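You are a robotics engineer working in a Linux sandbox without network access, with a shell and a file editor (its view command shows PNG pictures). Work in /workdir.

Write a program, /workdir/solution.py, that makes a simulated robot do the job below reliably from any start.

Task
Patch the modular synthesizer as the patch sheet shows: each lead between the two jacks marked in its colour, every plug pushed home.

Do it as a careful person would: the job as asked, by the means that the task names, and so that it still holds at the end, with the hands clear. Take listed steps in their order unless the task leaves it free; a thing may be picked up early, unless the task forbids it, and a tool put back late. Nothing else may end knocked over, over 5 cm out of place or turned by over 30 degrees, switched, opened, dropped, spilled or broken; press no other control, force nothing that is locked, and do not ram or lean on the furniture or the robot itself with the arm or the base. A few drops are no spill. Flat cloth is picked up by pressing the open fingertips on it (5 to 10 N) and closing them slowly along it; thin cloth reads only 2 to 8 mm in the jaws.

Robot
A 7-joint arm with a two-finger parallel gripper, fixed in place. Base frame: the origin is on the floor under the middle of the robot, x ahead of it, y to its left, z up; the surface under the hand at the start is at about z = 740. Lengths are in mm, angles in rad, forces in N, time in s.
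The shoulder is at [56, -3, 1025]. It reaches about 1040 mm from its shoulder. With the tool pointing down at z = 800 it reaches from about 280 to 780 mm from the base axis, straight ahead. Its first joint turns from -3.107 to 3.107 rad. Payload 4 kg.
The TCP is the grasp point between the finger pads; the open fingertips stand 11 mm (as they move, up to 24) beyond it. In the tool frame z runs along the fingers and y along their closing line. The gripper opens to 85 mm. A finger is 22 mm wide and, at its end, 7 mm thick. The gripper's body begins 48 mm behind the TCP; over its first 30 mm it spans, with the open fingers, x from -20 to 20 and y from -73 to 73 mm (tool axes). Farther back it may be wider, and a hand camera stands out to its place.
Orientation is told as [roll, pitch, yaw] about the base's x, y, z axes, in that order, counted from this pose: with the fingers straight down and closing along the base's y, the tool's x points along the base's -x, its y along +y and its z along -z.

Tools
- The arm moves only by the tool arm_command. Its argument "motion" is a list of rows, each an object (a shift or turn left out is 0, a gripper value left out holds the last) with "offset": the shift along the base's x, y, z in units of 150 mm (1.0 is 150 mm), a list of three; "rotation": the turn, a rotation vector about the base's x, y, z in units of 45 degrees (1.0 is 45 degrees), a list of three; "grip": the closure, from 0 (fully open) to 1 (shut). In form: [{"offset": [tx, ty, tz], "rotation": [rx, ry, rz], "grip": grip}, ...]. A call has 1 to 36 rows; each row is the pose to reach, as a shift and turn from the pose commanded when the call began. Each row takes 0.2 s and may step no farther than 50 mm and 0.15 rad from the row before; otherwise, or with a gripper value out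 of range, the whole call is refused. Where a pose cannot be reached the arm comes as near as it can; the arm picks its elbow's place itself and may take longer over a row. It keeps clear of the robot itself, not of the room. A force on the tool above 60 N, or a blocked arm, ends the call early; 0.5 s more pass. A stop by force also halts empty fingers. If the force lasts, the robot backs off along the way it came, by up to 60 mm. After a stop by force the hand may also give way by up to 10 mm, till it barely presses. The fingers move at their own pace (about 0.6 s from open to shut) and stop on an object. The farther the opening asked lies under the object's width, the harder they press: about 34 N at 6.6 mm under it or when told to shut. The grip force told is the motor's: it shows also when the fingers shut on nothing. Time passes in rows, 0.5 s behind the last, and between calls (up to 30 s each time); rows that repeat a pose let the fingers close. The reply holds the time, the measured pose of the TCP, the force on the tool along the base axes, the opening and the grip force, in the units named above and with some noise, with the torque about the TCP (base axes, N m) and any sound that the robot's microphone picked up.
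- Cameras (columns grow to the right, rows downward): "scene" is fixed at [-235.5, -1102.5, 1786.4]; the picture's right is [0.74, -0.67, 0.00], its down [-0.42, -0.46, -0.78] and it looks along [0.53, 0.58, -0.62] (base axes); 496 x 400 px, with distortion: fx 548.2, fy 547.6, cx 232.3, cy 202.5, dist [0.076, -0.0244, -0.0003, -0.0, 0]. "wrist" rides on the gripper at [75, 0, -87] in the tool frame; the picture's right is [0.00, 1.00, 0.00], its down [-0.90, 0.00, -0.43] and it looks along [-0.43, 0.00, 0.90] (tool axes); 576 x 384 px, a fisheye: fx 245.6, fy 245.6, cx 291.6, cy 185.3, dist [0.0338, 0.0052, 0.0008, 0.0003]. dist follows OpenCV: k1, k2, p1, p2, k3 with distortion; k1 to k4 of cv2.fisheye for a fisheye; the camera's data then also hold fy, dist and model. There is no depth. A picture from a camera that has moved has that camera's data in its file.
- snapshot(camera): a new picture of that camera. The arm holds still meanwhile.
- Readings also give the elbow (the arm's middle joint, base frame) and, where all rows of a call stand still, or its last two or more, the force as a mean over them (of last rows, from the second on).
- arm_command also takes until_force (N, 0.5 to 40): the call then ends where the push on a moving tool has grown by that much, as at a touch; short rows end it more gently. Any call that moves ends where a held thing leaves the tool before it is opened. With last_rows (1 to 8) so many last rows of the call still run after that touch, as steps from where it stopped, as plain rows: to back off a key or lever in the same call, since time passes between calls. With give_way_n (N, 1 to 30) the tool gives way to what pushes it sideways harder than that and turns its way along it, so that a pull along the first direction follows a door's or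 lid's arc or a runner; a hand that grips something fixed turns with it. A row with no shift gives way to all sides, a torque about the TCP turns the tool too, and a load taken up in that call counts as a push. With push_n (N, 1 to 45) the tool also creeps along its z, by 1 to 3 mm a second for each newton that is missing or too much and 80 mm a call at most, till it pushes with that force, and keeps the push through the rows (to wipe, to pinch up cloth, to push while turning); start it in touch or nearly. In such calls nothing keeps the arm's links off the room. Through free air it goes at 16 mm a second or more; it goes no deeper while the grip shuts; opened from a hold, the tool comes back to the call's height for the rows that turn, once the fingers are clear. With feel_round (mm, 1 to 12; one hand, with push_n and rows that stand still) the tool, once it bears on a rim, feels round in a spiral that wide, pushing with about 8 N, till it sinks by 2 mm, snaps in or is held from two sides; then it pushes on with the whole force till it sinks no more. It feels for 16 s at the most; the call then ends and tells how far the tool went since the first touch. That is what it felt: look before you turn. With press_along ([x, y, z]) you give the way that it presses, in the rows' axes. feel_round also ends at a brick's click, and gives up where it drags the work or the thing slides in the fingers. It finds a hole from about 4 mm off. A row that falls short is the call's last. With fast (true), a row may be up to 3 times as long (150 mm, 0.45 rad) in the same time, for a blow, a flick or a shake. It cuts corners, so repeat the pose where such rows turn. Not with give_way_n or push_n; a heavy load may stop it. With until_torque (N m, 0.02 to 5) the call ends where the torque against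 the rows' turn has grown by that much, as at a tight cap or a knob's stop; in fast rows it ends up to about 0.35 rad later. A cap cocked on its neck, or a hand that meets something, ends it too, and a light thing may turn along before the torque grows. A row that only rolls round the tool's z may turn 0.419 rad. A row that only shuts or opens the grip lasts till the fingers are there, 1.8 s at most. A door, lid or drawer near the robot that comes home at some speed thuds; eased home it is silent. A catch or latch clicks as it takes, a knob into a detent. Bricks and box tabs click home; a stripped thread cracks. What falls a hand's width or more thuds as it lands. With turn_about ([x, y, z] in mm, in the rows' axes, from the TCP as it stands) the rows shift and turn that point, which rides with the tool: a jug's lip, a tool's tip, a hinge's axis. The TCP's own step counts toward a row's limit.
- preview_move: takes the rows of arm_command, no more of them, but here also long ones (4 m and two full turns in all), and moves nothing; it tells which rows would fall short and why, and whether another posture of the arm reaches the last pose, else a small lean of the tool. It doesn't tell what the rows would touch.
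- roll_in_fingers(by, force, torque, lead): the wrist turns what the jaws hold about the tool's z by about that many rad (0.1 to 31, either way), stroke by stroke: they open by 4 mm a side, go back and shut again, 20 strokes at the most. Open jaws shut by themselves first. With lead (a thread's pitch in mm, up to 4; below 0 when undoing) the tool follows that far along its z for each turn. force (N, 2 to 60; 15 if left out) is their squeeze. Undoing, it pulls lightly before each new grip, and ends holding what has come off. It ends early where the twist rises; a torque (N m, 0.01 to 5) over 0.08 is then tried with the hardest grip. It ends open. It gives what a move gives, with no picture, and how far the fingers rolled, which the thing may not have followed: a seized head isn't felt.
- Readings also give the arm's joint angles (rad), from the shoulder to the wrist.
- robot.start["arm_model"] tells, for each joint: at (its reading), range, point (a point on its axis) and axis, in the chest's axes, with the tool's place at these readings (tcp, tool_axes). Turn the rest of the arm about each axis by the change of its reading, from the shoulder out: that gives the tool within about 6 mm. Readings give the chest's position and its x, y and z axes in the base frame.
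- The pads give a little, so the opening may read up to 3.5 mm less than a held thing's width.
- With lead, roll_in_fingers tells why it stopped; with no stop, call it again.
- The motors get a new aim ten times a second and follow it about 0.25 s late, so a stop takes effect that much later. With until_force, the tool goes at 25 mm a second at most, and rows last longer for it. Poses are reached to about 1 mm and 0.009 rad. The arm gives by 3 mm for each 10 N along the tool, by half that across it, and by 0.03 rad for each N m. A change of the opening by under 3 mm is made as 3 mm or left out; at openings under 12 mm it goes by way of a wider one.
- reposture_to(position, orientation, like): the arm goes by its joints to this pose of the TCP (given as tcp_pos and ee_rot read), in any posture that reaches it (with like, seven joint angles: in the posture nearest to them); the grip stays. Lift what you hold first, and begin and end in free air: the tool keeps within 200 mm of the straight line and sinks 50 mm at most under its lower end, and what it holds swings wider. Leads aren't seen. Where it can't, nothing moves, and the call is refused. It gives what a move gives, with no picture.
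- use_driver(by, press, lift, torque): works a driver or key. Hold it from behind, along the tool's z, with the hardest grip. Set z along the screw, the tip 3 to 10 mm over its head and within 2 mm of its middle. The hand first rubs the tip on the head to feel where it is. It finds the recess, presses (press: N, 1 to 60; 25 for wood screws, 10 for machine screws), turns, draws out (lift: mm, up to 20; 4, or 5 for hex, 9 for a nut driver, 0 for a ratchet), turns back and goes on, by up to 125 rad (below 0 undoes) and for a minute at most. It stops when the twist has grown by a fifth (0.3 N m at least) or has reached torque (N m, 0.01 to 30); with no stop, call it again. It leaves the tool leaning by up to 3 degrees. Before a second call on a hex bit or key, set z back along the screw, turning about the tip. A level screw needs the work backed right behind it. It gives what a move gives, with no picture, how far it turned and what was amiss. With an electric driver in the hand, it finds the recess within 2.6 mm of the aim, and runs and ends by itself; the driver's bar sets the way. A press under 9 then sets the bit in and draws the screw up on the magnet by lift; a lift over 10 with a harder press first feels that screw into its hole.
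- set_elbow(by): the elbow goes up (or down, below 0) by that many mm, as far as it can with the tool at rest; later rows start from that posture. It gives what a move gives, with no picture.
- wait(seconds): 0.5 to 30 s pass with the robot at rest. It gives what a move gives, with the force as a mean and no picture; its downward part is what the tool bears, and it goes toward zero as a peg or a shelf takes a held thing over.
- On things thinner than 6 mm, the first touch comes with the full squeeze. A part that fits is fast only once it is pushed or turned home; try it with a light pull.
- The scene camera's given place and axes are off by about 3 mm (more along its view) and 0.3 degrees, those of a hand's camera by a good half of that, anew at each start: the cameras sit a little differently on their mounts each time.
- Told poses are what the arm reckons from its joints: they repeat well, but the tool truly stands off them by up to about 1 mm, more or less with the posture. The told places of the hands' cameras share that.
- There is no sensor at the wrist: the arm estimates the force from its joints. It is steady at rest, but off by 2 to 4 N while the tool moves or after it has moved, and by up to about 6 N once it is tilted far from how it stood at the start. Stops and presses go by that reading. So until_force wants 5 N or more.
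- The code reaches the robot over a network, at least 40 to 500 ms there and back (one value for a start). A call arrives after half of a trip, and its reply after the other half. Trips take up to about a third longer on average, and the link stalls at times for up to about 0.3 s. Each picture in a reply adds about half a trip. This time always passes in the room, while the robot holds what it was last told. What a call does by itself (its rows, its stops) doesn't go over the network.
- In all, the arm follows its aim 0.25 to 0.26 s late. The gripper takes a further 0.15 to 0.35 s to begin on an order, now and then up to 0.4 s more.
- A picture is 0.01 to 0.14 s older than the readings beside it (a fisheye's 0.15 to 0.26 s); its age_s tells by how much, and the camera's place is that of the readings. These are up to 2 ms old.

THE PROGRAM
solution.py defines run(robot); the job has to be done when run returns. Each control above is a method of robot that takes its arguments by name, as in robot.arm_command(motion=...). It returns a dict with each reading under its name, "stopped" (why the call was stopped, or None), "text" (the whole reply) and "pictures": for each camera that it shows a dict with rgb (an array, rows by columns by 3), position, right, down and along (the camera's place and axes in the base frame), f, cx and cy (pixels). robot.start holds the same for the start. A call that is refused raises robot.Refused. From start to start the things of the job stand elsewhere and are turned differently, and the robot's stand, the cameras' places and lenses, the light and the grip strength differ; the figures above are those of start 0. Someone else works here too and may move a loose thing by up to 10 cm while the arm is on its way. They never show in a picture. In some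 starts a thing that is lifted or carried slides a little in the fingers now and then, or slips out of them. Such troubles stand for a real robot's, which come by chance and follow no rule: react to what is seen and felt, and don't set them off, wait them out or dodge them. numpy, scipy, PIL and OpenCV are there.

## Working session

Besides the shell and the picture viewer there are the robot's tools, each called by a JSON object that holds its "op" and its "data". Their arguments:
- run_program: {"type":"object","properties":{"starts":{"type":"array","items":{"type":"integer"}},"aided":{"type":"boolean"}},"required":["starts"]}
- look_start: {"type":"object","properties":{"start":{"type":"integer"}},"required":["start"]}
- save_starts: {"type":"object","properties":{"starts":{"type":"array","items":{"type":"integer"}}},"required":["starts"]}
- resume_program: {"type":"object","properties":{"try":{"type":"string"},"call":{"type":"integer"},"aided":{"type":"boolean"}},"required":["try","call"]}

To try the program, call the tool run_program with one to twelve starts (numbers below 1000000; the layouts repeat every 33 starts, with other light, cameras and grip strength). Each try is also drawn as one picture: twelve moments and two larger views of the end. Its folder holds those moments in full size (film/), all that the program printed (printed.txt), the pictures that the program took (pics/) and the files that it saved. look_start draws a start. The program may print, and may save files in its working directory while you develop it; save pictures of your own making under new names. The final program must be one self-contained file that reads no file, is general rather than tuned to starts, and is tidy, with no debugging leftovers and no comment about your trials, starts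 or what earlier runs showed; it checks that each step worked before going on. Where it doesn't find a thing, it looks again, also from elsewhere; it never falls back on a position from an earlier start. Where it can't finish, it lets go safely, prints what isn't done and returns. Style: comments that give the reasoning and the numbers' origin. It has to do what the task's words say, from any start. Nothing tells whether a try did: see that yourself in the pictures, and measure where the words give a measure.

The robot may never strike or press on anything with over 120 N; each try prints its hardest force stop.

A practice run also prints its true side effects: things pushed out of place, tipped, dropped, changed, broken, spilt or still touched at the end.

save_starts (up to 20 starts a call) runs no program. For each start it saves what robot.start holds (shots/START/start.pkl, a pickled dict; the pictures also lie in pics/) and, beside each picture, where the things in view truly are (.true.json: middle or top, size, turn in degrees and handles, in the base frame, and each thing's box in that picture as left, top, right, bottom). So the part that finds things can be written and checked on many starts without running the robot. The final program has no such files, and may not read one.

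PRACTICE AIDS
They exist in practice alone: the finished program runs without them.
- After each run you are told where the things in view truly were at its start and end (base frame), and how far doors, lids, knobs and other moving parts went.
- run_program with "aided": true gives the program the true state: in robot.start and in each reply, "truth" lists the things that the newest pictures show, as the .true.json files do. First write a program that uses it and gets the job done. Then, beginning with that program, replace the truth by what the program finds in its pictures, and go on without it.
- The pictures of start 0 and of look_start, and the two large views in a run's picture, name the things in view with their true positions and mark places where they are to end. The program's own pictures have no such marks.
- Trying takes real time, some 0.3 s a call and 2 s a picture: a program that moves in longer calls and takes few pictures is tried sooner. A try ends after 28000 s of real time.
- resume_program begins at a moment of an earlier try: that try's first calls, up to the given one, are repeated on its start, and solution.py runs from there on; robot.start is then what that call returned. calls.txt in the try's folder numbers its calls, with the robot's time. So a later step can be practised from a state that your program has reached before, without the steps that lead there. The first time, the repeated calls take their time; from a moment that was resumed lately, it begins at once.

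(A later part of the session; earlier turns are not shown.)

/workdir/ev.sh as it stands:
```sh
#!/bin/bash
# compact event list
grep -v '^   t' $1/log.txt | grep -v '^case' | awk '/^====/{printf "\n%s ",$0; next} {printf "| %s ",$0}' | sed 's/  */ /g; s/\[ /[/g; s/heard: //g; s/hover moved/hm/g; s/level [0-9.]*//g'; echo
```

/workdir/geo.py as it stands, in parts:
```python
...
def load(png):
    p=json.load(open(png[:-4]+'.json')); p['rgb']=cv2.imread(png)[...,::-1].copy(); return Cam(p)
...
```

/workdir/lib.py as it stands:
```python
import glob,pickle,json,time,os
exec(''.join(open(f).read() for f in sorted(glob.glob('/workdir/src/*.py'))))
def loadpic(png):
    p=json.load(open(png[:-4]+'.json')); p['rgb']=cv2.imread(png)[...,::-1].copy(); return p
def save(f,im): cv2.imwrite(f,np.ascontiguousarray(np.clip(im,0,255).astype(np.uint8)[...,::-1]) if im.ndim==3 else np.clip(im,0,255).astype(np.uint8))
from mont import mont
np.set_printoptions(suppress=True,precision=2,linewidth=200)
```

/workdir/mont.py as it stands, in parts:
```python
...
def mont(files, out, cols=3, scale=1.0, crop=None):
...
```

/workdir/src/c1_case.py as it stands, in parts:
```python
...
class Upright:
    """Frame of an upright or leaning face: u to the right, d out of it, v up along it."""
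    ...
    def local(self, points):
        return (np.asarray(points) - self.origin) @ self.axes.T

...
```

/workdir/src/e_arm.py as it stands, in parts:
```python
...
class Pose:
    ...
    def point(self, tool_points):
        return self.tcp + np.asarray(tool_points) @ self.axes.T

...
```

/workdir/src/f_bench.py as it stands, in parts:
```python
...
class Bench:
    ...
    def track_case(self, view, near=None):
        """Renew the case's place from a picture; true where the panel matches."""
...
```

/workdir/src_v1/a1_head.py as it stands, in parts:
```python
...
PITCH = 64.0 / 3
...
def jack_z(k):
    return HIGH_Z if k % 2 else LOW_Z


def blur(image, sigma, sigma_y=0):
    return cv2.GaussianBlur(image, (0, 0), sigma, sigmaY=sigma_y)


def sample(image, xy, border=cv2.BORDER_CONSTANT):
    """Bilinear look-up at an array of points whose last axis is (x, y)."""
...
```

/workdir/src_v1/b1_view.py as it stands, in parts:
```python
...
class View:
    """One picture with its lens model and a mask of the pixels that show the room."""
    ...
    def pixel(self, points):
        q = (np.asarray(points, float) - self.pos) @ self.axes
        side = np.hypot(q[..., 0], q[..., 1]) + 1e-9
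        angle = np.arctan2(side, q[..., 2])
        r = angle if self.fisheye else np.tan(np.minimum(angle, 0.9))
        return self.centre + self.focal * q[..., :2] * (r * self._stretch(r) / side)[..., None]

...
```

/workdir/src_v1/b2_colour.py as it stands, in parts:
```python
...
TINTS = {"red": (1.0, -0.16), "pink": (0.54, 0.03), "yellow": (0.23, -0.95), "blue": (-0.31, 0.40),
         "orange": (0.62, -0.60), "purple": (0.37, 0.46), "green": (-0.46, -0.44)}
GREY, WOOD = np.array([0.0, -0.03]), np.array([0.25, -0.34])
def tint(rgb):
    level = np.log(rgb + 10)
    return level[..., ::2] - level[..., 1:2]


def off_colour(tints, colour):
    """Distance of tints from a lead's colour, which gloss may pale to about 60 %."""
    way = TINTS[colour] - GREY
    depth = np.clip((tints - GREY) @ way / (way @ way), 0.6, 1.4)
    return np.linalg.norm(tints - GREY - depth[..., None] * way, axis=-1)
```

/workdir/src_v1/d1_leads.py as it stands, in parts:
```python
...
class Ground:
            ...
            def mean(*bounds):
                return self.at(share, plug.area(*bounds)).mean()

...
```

View /workdir/runs/015_start33/film.png

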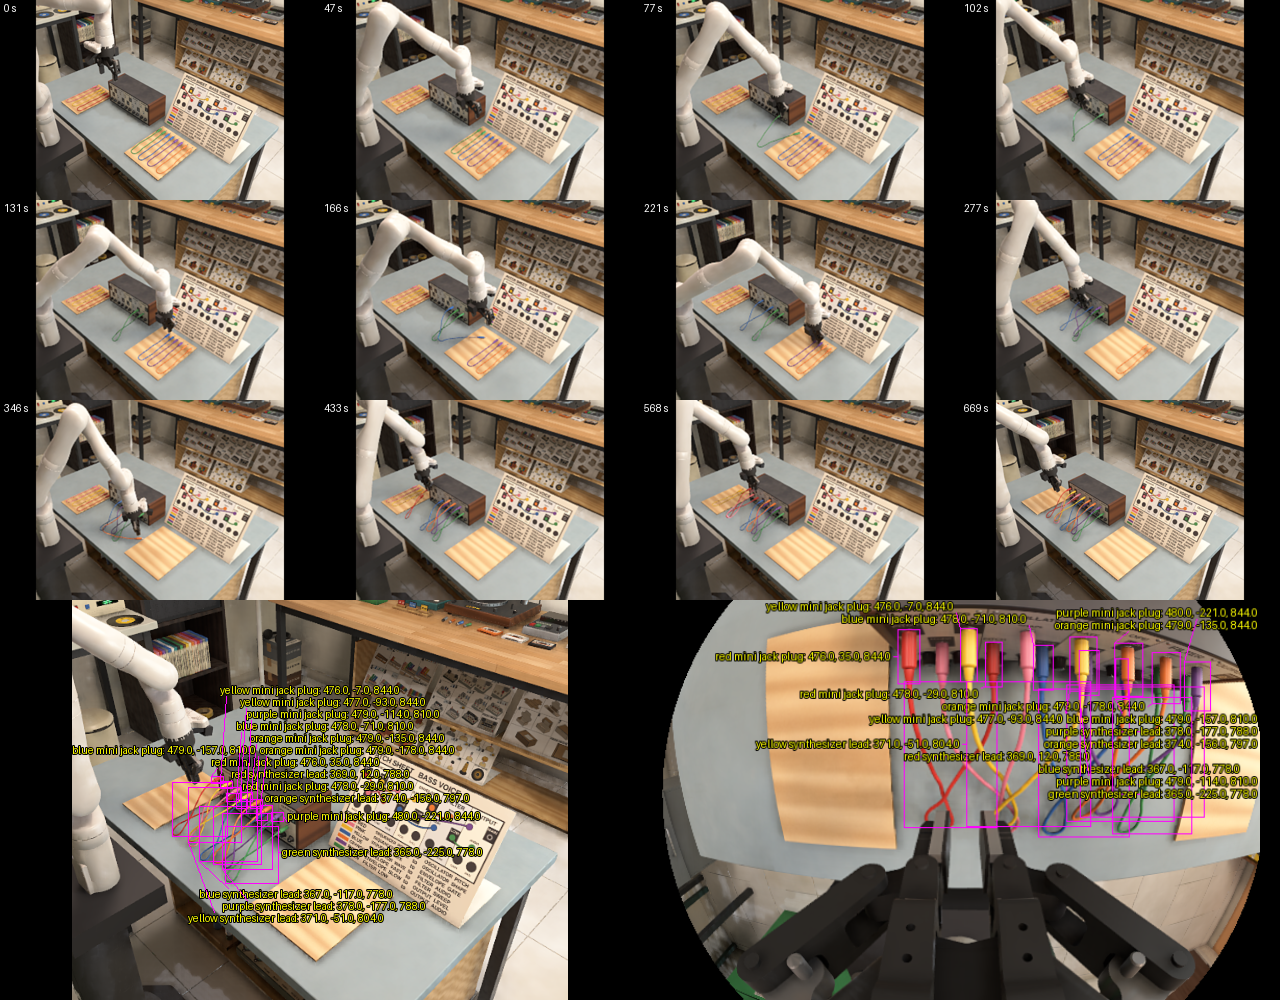

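```bash
cd /workdir; grep -B9 -A8 "TROUBLE stopped" runs/015_start44/log.txt | cut -c1-260;  grep -B9 -A8 "TROUBLE stopped" runs/015_start34/log.txt | cut -c1-260; ./ev.sh runs/015_start34 | cut -c1-900 | sed 's/seat ahead \[[^]]*\]/S/g; s/rise [^|]*middle/m/g'; ./ev.sh runs/015_start47 | cut -c1-900| sed 's/seat ahead \[[^]]*\]/S/g; s/rise [^|]*middle/m/g'
```

```text
   t=96.2 p=[350.2, 40.7, 929.7] f=[-0.2, 1.9, -1.1] w=10.6 j=[-0.2, 0.0, -0.4, 2.3, 0.1, 0.7, -0.5]  
case 0.90 [496.7 127.8] -9.80
slip 2.3 w=10.6
room 3.0 roll 0
   t=98.5 p=[429.4, 11.0, 912.8] f=[-0.2, -0.2, -1.0] w=10.6 j=[-0.2, 0.2, -0.3, 2.1, 0.2, 0.6, -0.4]  
   t=103.3 p=[434.1, 9.5, 832.3] f=[-0.1, 2.4, -1.1] w=10.6 j=[-0.1, 0.4, -0.2, 2.2, 0.3, 0.4, -0.6]  
   t=107.4 p=[448.6, 6.5, 833.7] f=[0.9, 2.2, -0.4] w=10.6 j=[-0.1, 0.5, -0.2, 2.1, 0.3, 0.4, -0.5] stopped in row 1: it sank and bears again, or is held from two sides; the commanded pose is now the measured one mean force: [-4.89, 2.57, 0.18] the tool went s
felt 6 depth 10.3 off [ -0.1 -10.3  -1.1] 
   t=110.2 p=[455.2, 4.1, 838.6] f=[-0.6, 0.8, 1.8] w=0.0 j=[-0.3, 0.5, -0.3, 2.1, 0.2, 0.4, -0.3] stopped in row 9: the held thing left the tool; the commanded pose is now the measured one stopped in row 9: the held thing left the tool; the commanded pose is 
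TROUBLE stopped in row 9: the held thing left the tool; the commanded pose is now the measured one
   t=111.6 p=[454.7, 4.4, 837.3] f=[0.7, 1.3, 0.2] w=18.2 j=[-0.3, 0.5, -0.3, 2.1, 0.2, 0.4, -0.3]  mean force: [0.15, 1.31, 1.07]
   t=113.3 p=[453.7, -3.3, 928.3] f=[0.6, 1.1, -1.1] w=18.2 j=[-0.4, 0.3, -0.4, 2.0, 0.1, 0.7, -0.2]  
   t=115.7 p=[432.7, -105.9, 935.6] f=[-0.9, 1.2, 0.6] w=85.1 j=[-0.6, 0.2, -0.3, 2.0, 0.1, 0.7, 0.0]  
found green [204. 180.] -128 [235. -22.] -10
   t=122.3 p=[291.6, -37.0, 929.2] f=[1.1, -0.5, -2.1] w=24.8 j=[-0.1, 0.1, -0.1, 2.2, 0.2, 1.0, -2.5]  
   t=124.5 p=[291.1, -37.0, 805.6] f=[-0.2, 1.9, -0.6] w=24.8 j=[-0.0, 0.4, -0.0, 2.4, 0.3, 0.5, -2.7]  
TROUBLE the green plug is not where it was seen
   t=126.2 p=[291.1, -37.0, 805.8] f=[-0.2, 1.9, -0.6] w=24.8 j=[-0.0, 0.4, -0.0, 2.4, 0.3, 0.5, -2.7]  mean force: [-0.22, 1.78, -0.63]
hover moved 1.0
   t=53.3 p=[214.9, -510.6, 801.8] f=[0.3, -1.0, -0.2] w=24.8 j=[-1.5, 0.8, -0.2, 1.7, -0.3, 0.6, 0.9]  
   t=54.3 p=[216.2, -508.7, 785.0] f=[1.9, 0.6, -0.5] w=24.8 j=[-1.5, 0.8, -0.2, 1.7, -0.3, 0.6, 0.9]  
   t=56.2 p=[216.9, -508.3, 776.6] f=[0.4, 0.6, 0.2] w=24.8 j=[-1.5, 0.8, -0.2, 1.7, -0.3, 0.5, 0.9] stopped in row 6: the force on the tool changed by as much as was asked; the commanded pose now lies on the row's line, as far along as the tool got stopped in
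touch -0.4 level 748.0
   t=57.1 p=[216.8, -508.5, 777.6] f=[1.1, -1.6, 0.4] w=24.8 j=[-1.5, 0.8, -0.2, 1.7, -0.3, 0.6, 0.9]  
   t=58.6 p=[216.7, -508.5, 777.4] f=[1.1, -1.5, 0.4] w=10.9 j=[-1.5, 0.8, -0.2, 1.7, -0.3, 0.6, 0.9]  mean force: [1.1, -1.52, 0.35]
picked w=10.9 rise -0.4 level 748.0 middle [ 2.8  0.1 26.2] tilt 15 roll 8
   t=60.4 p=[204.3, -522.5, 910.0] f=[-0.3, -1.8, 1.5] w=0.0 j=[-1.5, 0.6, -0.1, 1.5, -0.3, 0.9, 0.8] stopped in row 6: the held thing left the tool; the commanded pose is now the measured one heard: thud stopped in row 6: the held thing left the tool; the com
TROUBLE stopped in row 6: the held thing left the tool; the commanded pose is now the measured one
   t=61.7 p=[204.3, -522.3, 910.0] f=[0.1, -1.5, 1.2] w=18.0 j=[-1.5, 0.6, -0.1, 1.5, -0.3, 0.9, 0.8]  mean force: [0.14, -1.45, 1.18]
   t=62.5 p=[202.3, -523.8, 929.1] f=[0.6, -1.7, -0.1] w=18.0 j=[-1.5, 0.6, -0.1, 1.5, -0.3, 1.0, 0.8]  
   t=65.0 p=[156.0, -458.5, 936.6] f=[0.8, -0.9, -0.8] w=85.2 j=[-1.4, 0.4, -0.0, 1.8, -0.1, 0.9, 0.7]  
found green [241. -48.] -7 [264. -45.] 1
   t=68.5 p=[208.1, -525.7, 928.7] f=[0.3, 0.0, 1.2] w=17.7 j=[-1.4, 0.6, 0.0, 1.5, -0.2, 1.0, 0.5]  
   t=70.6 p=[216.2, -519.4, 814.9] f=[0.0, 0.1, 1.4] w=17.7 j=[-1.4, 0.7, -0.0, 1.6, -0.2, 0.7, 0.6]  
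hover moved 0.6
   t=71.9 p=[217.5, -519.4, 800.4] f=[0.0, 0.1, 1.9] w=17.7 j=[-1.4, 0.8, -0.0, 1.6, -0.2, 0.6, 0.6]  
| sheet 0.87 [414. -199. 740.] | [6, 4, 2, -2, 5, 0, 3, 1, -7, -4, -6, -3, -5, -1] 
==== jack 6 green | found green [233. -42.] 4 [262. -44.] 4 | hm 1.0 | touch -0.4  | picked w=10.9 m [2.8 0.1 26.2] tilt 15 roll 8 | TROUBLE stopped in row 6: the held thing left the tool; the commanded pose is now the measured one | found green [241. -48.] -7 [264. -45.] 1 | hm 0.6 | touch -0.3  | picked w=10.9 m [3.9 0.1 24.2] tilt 10 roll 5 | slip -0.7 w=10.9 | room 3.0 roll 0 | felt 6 depth 9.3 off [-0. -9.3 -0.4] | S F [3.6 6.3 0.3] gone 1.5 | S F [0.1 3. -1. ] gone 5.7 snap 
==== jack 4 green | found green [245. -6.] -18 | hm 0.7 | touch -0.3  | picked w=10.9 m [3.6 -0.2 24.1] tilt 10 roll 5 | slip -0.4 w=10.9 | room 3.0 roll 0 | felt 4 depth 8.5 off [-0. -8.5 -1.4] | S F [1.2 5.5 2.6] gone 0.8 | S F [-0.3 5.6 -0.9] gone 5.3 snap 
==== jack 2 blue | found blue [290. -47.] 4 [320. -49.] 4 | hm 1.4 | touch -0.0  | picked w=10.4 m [2.5 0.2 22.6] tilt 10 roll 0 | slip -0.7 w=10.4 | room 3.0 roll 0 | felt 2 depth 8.1 off [-0.5 -8.1 -1.6] | S F [-2.4 9.4 2.3] gone 1.0 | S F [1.8 7.3 2.3] gone 1.3 | S F [2.4 3. -2.1] gone 5.3 snap 
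==== jack -2 blue | found blue [278. 2.] -45 | hm 0.7 | touch -0.2  | picked w=11.2 m [3.5 -0.6 22.4] tilt 10 roll 0 | slip -0.9 w=11.2 | room 3.0 roll 0 | felt -2 depth 8.1 off [-0.8 -8.1 -0.8] | S F [-0.3 6.1 1.1] gone 1.1 | S F [-0.8 3.7 -2.5] gone 5.6 snap 
==== jack 5 purple | found purple [347. -51.] 4 [377. -54.] 4 | hm 1.3 | touch 0.1  | picked w=10.9 m [2.6 0.1 22.4] tilt 10 roll 0 | slip -0.2 w=10.4 | room 3.0 roll 0 | felt 5 depth 8.5 off [-0.2 -8.5 -1.3] | S F [-0.1 7.6 2.1] gone 1.1 | S F [-0.4 3.3 -1.4] gone 5.1 snap 
==== jack 0 purple | found purple [299. 32.] -46 | hm 1.0 | touch -0.0  | picked w=11.2 m [3.1 0.1 22.6] tilt 10 roll 0 | slip -0.9 w=11.2 | room 3.0 roll 0 | felt 0 depth 8.9 off [-0.7 -8.9 1.4] | S F [-1.9 7.9 0.9] gone 1.1 | S F [-0. 7.1 1.6] gone 1.8 | S F [-0.9 5.7 -0.4] gone 5.8 snap 
==== jack 3 orange | found orange [403. -54.] 9 [433. -56.] 8 | hm 2.3 | touch 0.2  | picked w=10.4 m [3.2 1. 22.3] tilt 10 roll 0 | slip 0.6 w=10.4 | room 3.0 roll 0 | felt 3 depth 8.3 off [0.1 -8.3 -0.3] | S F [-0.6 7.9 -0.5] gone 1.5 | S F [1.3 4.2 -1.7] gone 5.6 snap 
==== jack 1 orange | found orange [203. 92.] -36 | hm 1.4 | touch -0.3  | picked w=10.9 m [3.7 0.3 22.7] tilt 10 roll 0 | slip 0.1 w=10.9 | room 3.0 roll 0 | felt 1 depth 6.7 off [-0.6 -6.7 0.1] | S F [1.6 5.5 -0.8] gone 1.7 | S F [-1. 7. 0.7] gone 3.0 | S F [1. 5.8 -2.5] gone 7.2 snap 
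==== jack -7 red | found red [-215. -53.] 2 [-245. -52.] 2 | drag [-212. 24. 754.] to [-209. 99. 754.] | touch 0.3  | pinched 2.4 | found red [-210. 17.] 4 [-244. -9.] -3 | hm 0.7 | touch -0.3  | picked w=10.4 m [3.7 -0.5 22.8] tilt 10 roll 0 | slip -0.7 w=10.4 | room 3.0 roll 0 | felt -7 depth 8.5 off [0.3 -8.5 -0.8] | S F [-1. 6.1 1.2] gone 1.1 | S F [-0.9 3.4 -2.6] gone 5.3 snap 
==== jack -4 red | found red [-234. 15.] 22 | hm 1.0 | touch -0.6  | picked w=10.9 m [2.7 -0. 26.5] tilt 15 roll -8 | slip -0.4 w=10.9 | room 3.0 roll 0 | felt -4 depth 7.7 off [1. -7.7 -2.6] | S F [0.3 8.1 -0.1] gone 2.0 | S F [1.2 9. 1.2] gone 3.1 | S F [-1.2 5.7 0.2] gone 4.3 | S F [-2.2 4.6 -0.3] gone 9.0 snap 
==== jack -6 pink | found pink [-330. -49.] 2 [-359. -47.] 2 | hm 0.8 | touch 0.1  | picked w=10.4 m [4. 0.1 23.2] tilt 10 roll 0 | slip 0.3 w=10.4 | room 3.0 roll 25 | felt -6 depth 8.4 off [0.8 -8.4 -0.8] | S F [2.5 8. -0.2] gone 1.7 | S F [-0.3 2.1 -1.7] gone 5.0 snap 
==== jack -3 pink | found pink [-325. 11.] 49 | hm 1.4 | touch 0.1  | picked w=10.4 m [3. -0.3 22.5] tilt 10 roll 0 | slip 0.8 w=10.4 | room 3.0 roll 0 | felt -3 depth 7.6 off [1.1 -7.6 -0.6] | S F [0.4 8.3 1.2] gone 1.4 | S F [-0.9 2.2 -3. ] gone 5.8 snap 
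==== jack -5 yellow | found yellow [-272. -50.] 3 [-301. -49.] 3 | hm 0.6 | touch 0.6  | picked w=10.4 m [2.6 0. 22.1] tilt 10 roll 0 | slip 0.1 w=10.4 | room 3.0 roll 0 | felt -5 depth 8.5 off [0.6 -8.5 0. ] | S F [0.6 9.5 1.8] gone 1.5 | S F [0.7 4.7 -2. ] gone 5.2 snap 
==== jack -1 yellow | found yellow [-275. -4.] 40 | hm 0.7 | touch 0.1  | picked w=11.2 m [3.4 -0.2 22.5] tilt 10 roll 0 | slip -0.2 w=11.2 | room 3.0 roll 0 | felt -1 depth 7.8 off [1.3 -7.8 -1. ] | S F [0.4 7.7 -1.5] gone 1.6 | S F [-0.9 1.2 -1.9] gone 6.0 snap 
| sheet 0.88 [427. -156. 740.] | [6, 4, 2, -2, 5, 0, 3, 1, -7, -4, -6, -3, -5, -1] 
==== jack 6 green | found green [241. -17.] 16 [269. -25.] 16 | hm 0.3 | touch -0.8  | picked w=10.4 m [3.4 0.1 22.5] tilt 10 roll 0 | slip -0.7 w=10.4 | room 3.0 roll 0 | felt 6 depth 8.1 off [0. -8.1 -1.4] | S F [-1.6 7.4 1. ] gone 1.5 | S F [-0.6 5. -1. ] gone 5.4 snap 
==== jack 4 green | found green [245. 14.] -21 | hm 0.4 | touch -0.8  | picked w=10.8 m [3.4 1. 22.5] tilt 10 roll 0 | slip -0.7 w=10.4 | room 3.0 roll 0 | felt 4 depth 8.9 off [-0.2 -8.9 -1.5] | S F [0.9 8.2 2.4] gone 1.0 | S F [0.8 4. -5.3] gone 5.0 snap 
==== jack 2 blue | found blue [296. -33.] 16 [325. -42.] 16 | hm 0.5 | touch -1.0  | picked w=10.8 m [3. 1. 22.5] tilt 10 roll 0 | slip -0.4 w=10.4 | room 3.0 roll 0 | felt 2 depth 9.4 off [0.1 -9.4 -2.6] | S F [-0.1 8.6 0.5] gone 1.0 | S F [0.2 3. -1.8] gone 5.2 snap 
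==== jack -2 blue | found blue [279. 7.] -45 | hm 0.7 | touch -0.5  | picked w=10.8 m [3.6 0.3 22. ] tilt 10 roll 0 | slip 0.3 w=10.8 | room 3.0 roll 0 | felt -2 depth 9.0 off [-0. -9. -1.2] | S F [2.2 8.8 -0.4] gone 1.2 | S F [-0.4 3.1 -0.3] gone 5.4 snap 
==== jack 5 purple | found purple [352. -50.] 16 [381. -58.] 16 | hm 0.4 | touch -0.7  | picked w=10.4 m [2.9 0.2 22.6] tilt 10 roll 0 | slip -0.7 w=10.4 | room 3.0 roll 0 | felt 5 depth 8.5 off [0.1 -8.5 -1.2] | S F [0.3 7.6 2.1] gone 1.0 | S F [-1. 3.9 -2.2] gone 4.8 snap 
==== jack 0 purple | found purple [193. 78.] -26 | hm 0.9 | touch -0.6  | picked w=10.4 m [3.8 0.2 22.5] tilt 10 roll 0 | slip -0.4 w=10.4 | room 3.0 roll 0 | felt 0 depth 8.3 off [0.3 -8.3 -1. ] | S F [0.5 7.5 0. ] gone 1.3 | S F [-1.2 5.3 0.6] gone 5.6 snap 
==== jack 3 orange | found orange [404. -65.] 21 [433. -73.] 21 | hm 0.7 | touch -1.4  | picked w=10.8 m [2.7 0.3 26.7] tilt 15 roll -8 | slip -0.2 w=10.8 | room 3.0 roll 0 | felt 3 depth 8.5 off [0.1 -8.5 -1.8] | S F [0.1 8.3 0.3] gone 2.0 | S F [-0.2 8.9 -0.7] gone 3.6 | S F [0.8 2.1 -1.9] gone 7.8 snap 
==== jack 1 orange | found orange [227. 85.] -45 | hm 1.2 | touch -0.4  | picked w=11.2 m [3.8 0. 23.3] tilt 10 roll 0 | slip 0.1 w=11.2 | room 3.0 roll 0 | felt 1 depth 8.8 off [0.7 -8.8 -1.1] | S F [-1.3 8.8 0.6] gone 1.7 | S F [-0. 4.1 -0.3] gone 5.9 snap 
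==== jack -7 red | found red [-205. -58.] -1 [-235. -59.] -2 | drag [-207. 63. 754.] to [-203. 138. 754.] | touch -0.6  | pinched 2.5 | found red [-207. 15.] 4 [-235. -1.] -2 | hm 0.3 | touch -0.9  | picked w=10.8 m [3. 1.2 22.6] tilt 10 roll 0 | slip -0.7 w=10.4 | room 3.0 roll 0 | felt -7 depth 8.1 off [0.3 -8.1 -2. ] | S F [-1.2 4.5 -2.5] gone 4.1 snap 
==== jack -4 red | found red [-229. 16.] 22 | hm 0.7 | touch -1.0  | picked w=10.8 m [2.8 -0.1 26.4] tilt 15 roll -8 | slip -0.7 w=10.4 | room 3.0 roll 0 | felt -4 depth 10.6 off [0.5 -10.6 -2.2] | S F [-0.2 10.1 -2.2] gone 6.5 snap 
==== jack -6 pink | found pink [-321. -62.] -1 [-350. -63.] -2 | hm 0.9 | touch 0.1  | picked w=10.8 m [3.9 -0.5 22.6] tilt 10 roll 0 | slip -0.2 w=10.4 | room 2.2 roll 25 | felt -6 depth 9.3 off [-0.2 -9.3 -0.5] | S F [2. 4.2 -2.1] gone 5.1 snap 
==== jack -3 pink | found pink [-319. -1.] 46 | hm 0.4 | touch -0.5  | picked w=10.8 m [3.7 -0.5 22.7] tilt 10 roll 0 | slip 0.1 w=10.4 | room 3.0 roll 0 | felt -3 depth 9.1 off [0.1 -9.1 -1.9] | S F [2.2 7.3 1.7] gone 1.2 | S F [0.7 4.8 -1.1] gone 5.4 snap 
==== jack -5 yellow | found yellow [-263. -58.] -1 [-291. -59.] -1 | hm 1.5 | touch -0.4  | picked w=10.8 m [4.5 1.4 22.8] tilt 10 roll 0 | slip -0.4 w=10.8 | room 3.0 roll 0 | felt -5 depth 10.0 off [0.1 -10. -0.8] | S F [-0.7 8.3 0.4] gone 1.0 | S F [0.7 4.4 0. ] gone 3.3 | S F [0.8 4.5 -1.1] gone 5.8 snap 
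==== jack -1 yellow | found yellow [-264. -10.] 33 | hm 0.5 | touch -0.6  | picked w=10.8 m [3. -0.2 22.7] tilt 10 roll 0 | slip 0.1 w=10.8 | room 3.0 roll 0 | felt -1 depth 8.7 off [0.6 -8.7 -1.4] | S F [0. 8.3 0.8] gone 1.3 | S F [0.6 3.8 -5.2] gone 5.5 snap 
```

```bash
cd /workdir; cat > tg.py <<'EOF'
from data import *
PATCH={-7:'red',-4:'red',-6:'pink',-3:'pink',-5:'yellow',-1:'yellow',-2:'blue',2:'blue',0:'purple',5:'purple',1:'orange',3:'orange',4:'green',6:'green'}
def gap(view,case,k,colour):
    d=np.arange(30,-8,-0.25)
    line=case.point(k*PITCH+np.array([-2.,0,2]),d[:,None],jack_z(k)+5)
    way=TINTS[colour]-GREY
    t=tint(sample(view.rgb,view.pixel(line)))
    depth=((t-GREY)@way).mean(1)/(way@way)
    fall=-np.gradient(blur(depth[None],3)[0])
    near=d<14
    return d[near][fall[near].argmax()],fall[near].max(),np.median(depth[(d>12)&(d<28)]),np.median(off_colour(t,colour)[(d>12)&(d<28)])
if __name__=='__main__':
  ims=[]
  for s in (33,34,47,44):
    x,y,h=pickle.load(open('cases.pkl','rb'))[s%33]
    b=Bench(); b.case=Upright(x,y,h)
    fs=sorted(glob.glob(f'runs/015_start{s}/pics/*wrist.png'))[-2:]
    for f in fs:
        v=View(loadpic(f),15)
        ok=b.track_case(v); u=b.case.local(v.pos)[0]
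        print(s,ok,b.case.local(v.pos).round(),' '.join(f"{k}:{g[0]:.1f}/{g[1]:.2f}/{g[2]:.1f}/{g[3]:.2f}" for k in sorted(PATCH) if abs(k*PITCH-u)<70 or (k%2 and abs(k*PITCH-u)<115) for g in [gap(v,b.case,k,PATCH[k])]))
        if s in(33,44): ims.append(cv2.imread(f)[0:130,110:470])
  mont(ims,'v/a.png',1,2.5)
EOF
python3 tg.py; rm -f log.txt
```

```text
33 True [ 110.   69. 1028.] 1:1.2/0.04/0.7/0.02 2:1.0/0.08/0.9/0.03 3:0.8/0.05/0.8/0.01 4:0.0/0.06/0.9/0.05 5:1.0/0.07/0.9/0.01 6:1.2/0.07/0.9/0.03
33 True [-110.   71. 1028.] -7:1.8/0.05/0.9/0.02 -6:-0.5/0.04/1.0/0.03 -5:1.2/0.05/0.7/0.03 -4:1.2/0.05/0.9/0.03 -3:1.2/0.06/0.8/0.05 -2:1.0/0.05/0.8/0.03 -1:1.2/0.05/0.6/0.03
34 True [ 109.   70. 1028.] 1:-1.0/0.03/0.6/0.07 2:0.8/0.07/0.8/0.03 3:0.5/0.06/0.6/0.05 4:0.2/0.06/0.9/0.04 5:0.8/0.06/0.8/0.02 6:0.8/0.07/0.9/0.04
34 True [-109.   71. 1027.] -7:0.2/0.05/0.8/0.01 -6:0.8/0.05/1.0/0.02 -5:0.8/0.05/0.5/0.09 -4:0.2/0.07/0.9/0.02 -3:0.5/0.05/0.6/0.05 -2:0.2/0.05/0.8/0.03 -1:0.5/0.04/0.5/0.14
47 True [ 110.   71. 1028.] 1:1.8/0.04/0.7/0.06 2:1.2/0.08/0.8/0.02 3:1.5/0.06/0.8/0.04 4:1.5/0.07/0.9/0.05 5:1.5/0.07/0.8/0.03 6:1.2/0.07/0.8/0.03
47 True [-110.   70. 1028.] -7:2.0/0.05/0.9/0.03 -6:-0.2/0.04/1.0/0.04 -5:2.2/0.04/0.7/0.10 -4:1.2/0.07/0.8/0.03 -3:1.5/0.05/0.6/0.07 -2:1.0/0.06/0.7/0.02 -1:1.8/0.03/0.5/0.12
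44 True [ 110.   70. 1028.] 1:3.8/0.01/0.1/0.40 2:-1.8/0.01/-0.1/0.35 3:4.2/0.00/0.1/0.42 4:1.0/0.00/-0.1/0.41 5:0.8/0.00/-0.0/0.40 6:7.5/0.06/0.8/0.07
44 True [-110.   71. 1028.] -7:3.8/0.01/0.2/0.45 -6:3.2/0.01/0.1/0.29 -5:4.0/0.01/0.1/0.47 -4:9.0/0.01/0.1/0.54 -3:4.0/0.01/0.2/0.23 -2:-0.2/0.01/-0.0/0.33 -1:13.5/0.01/0.1/0.50
```

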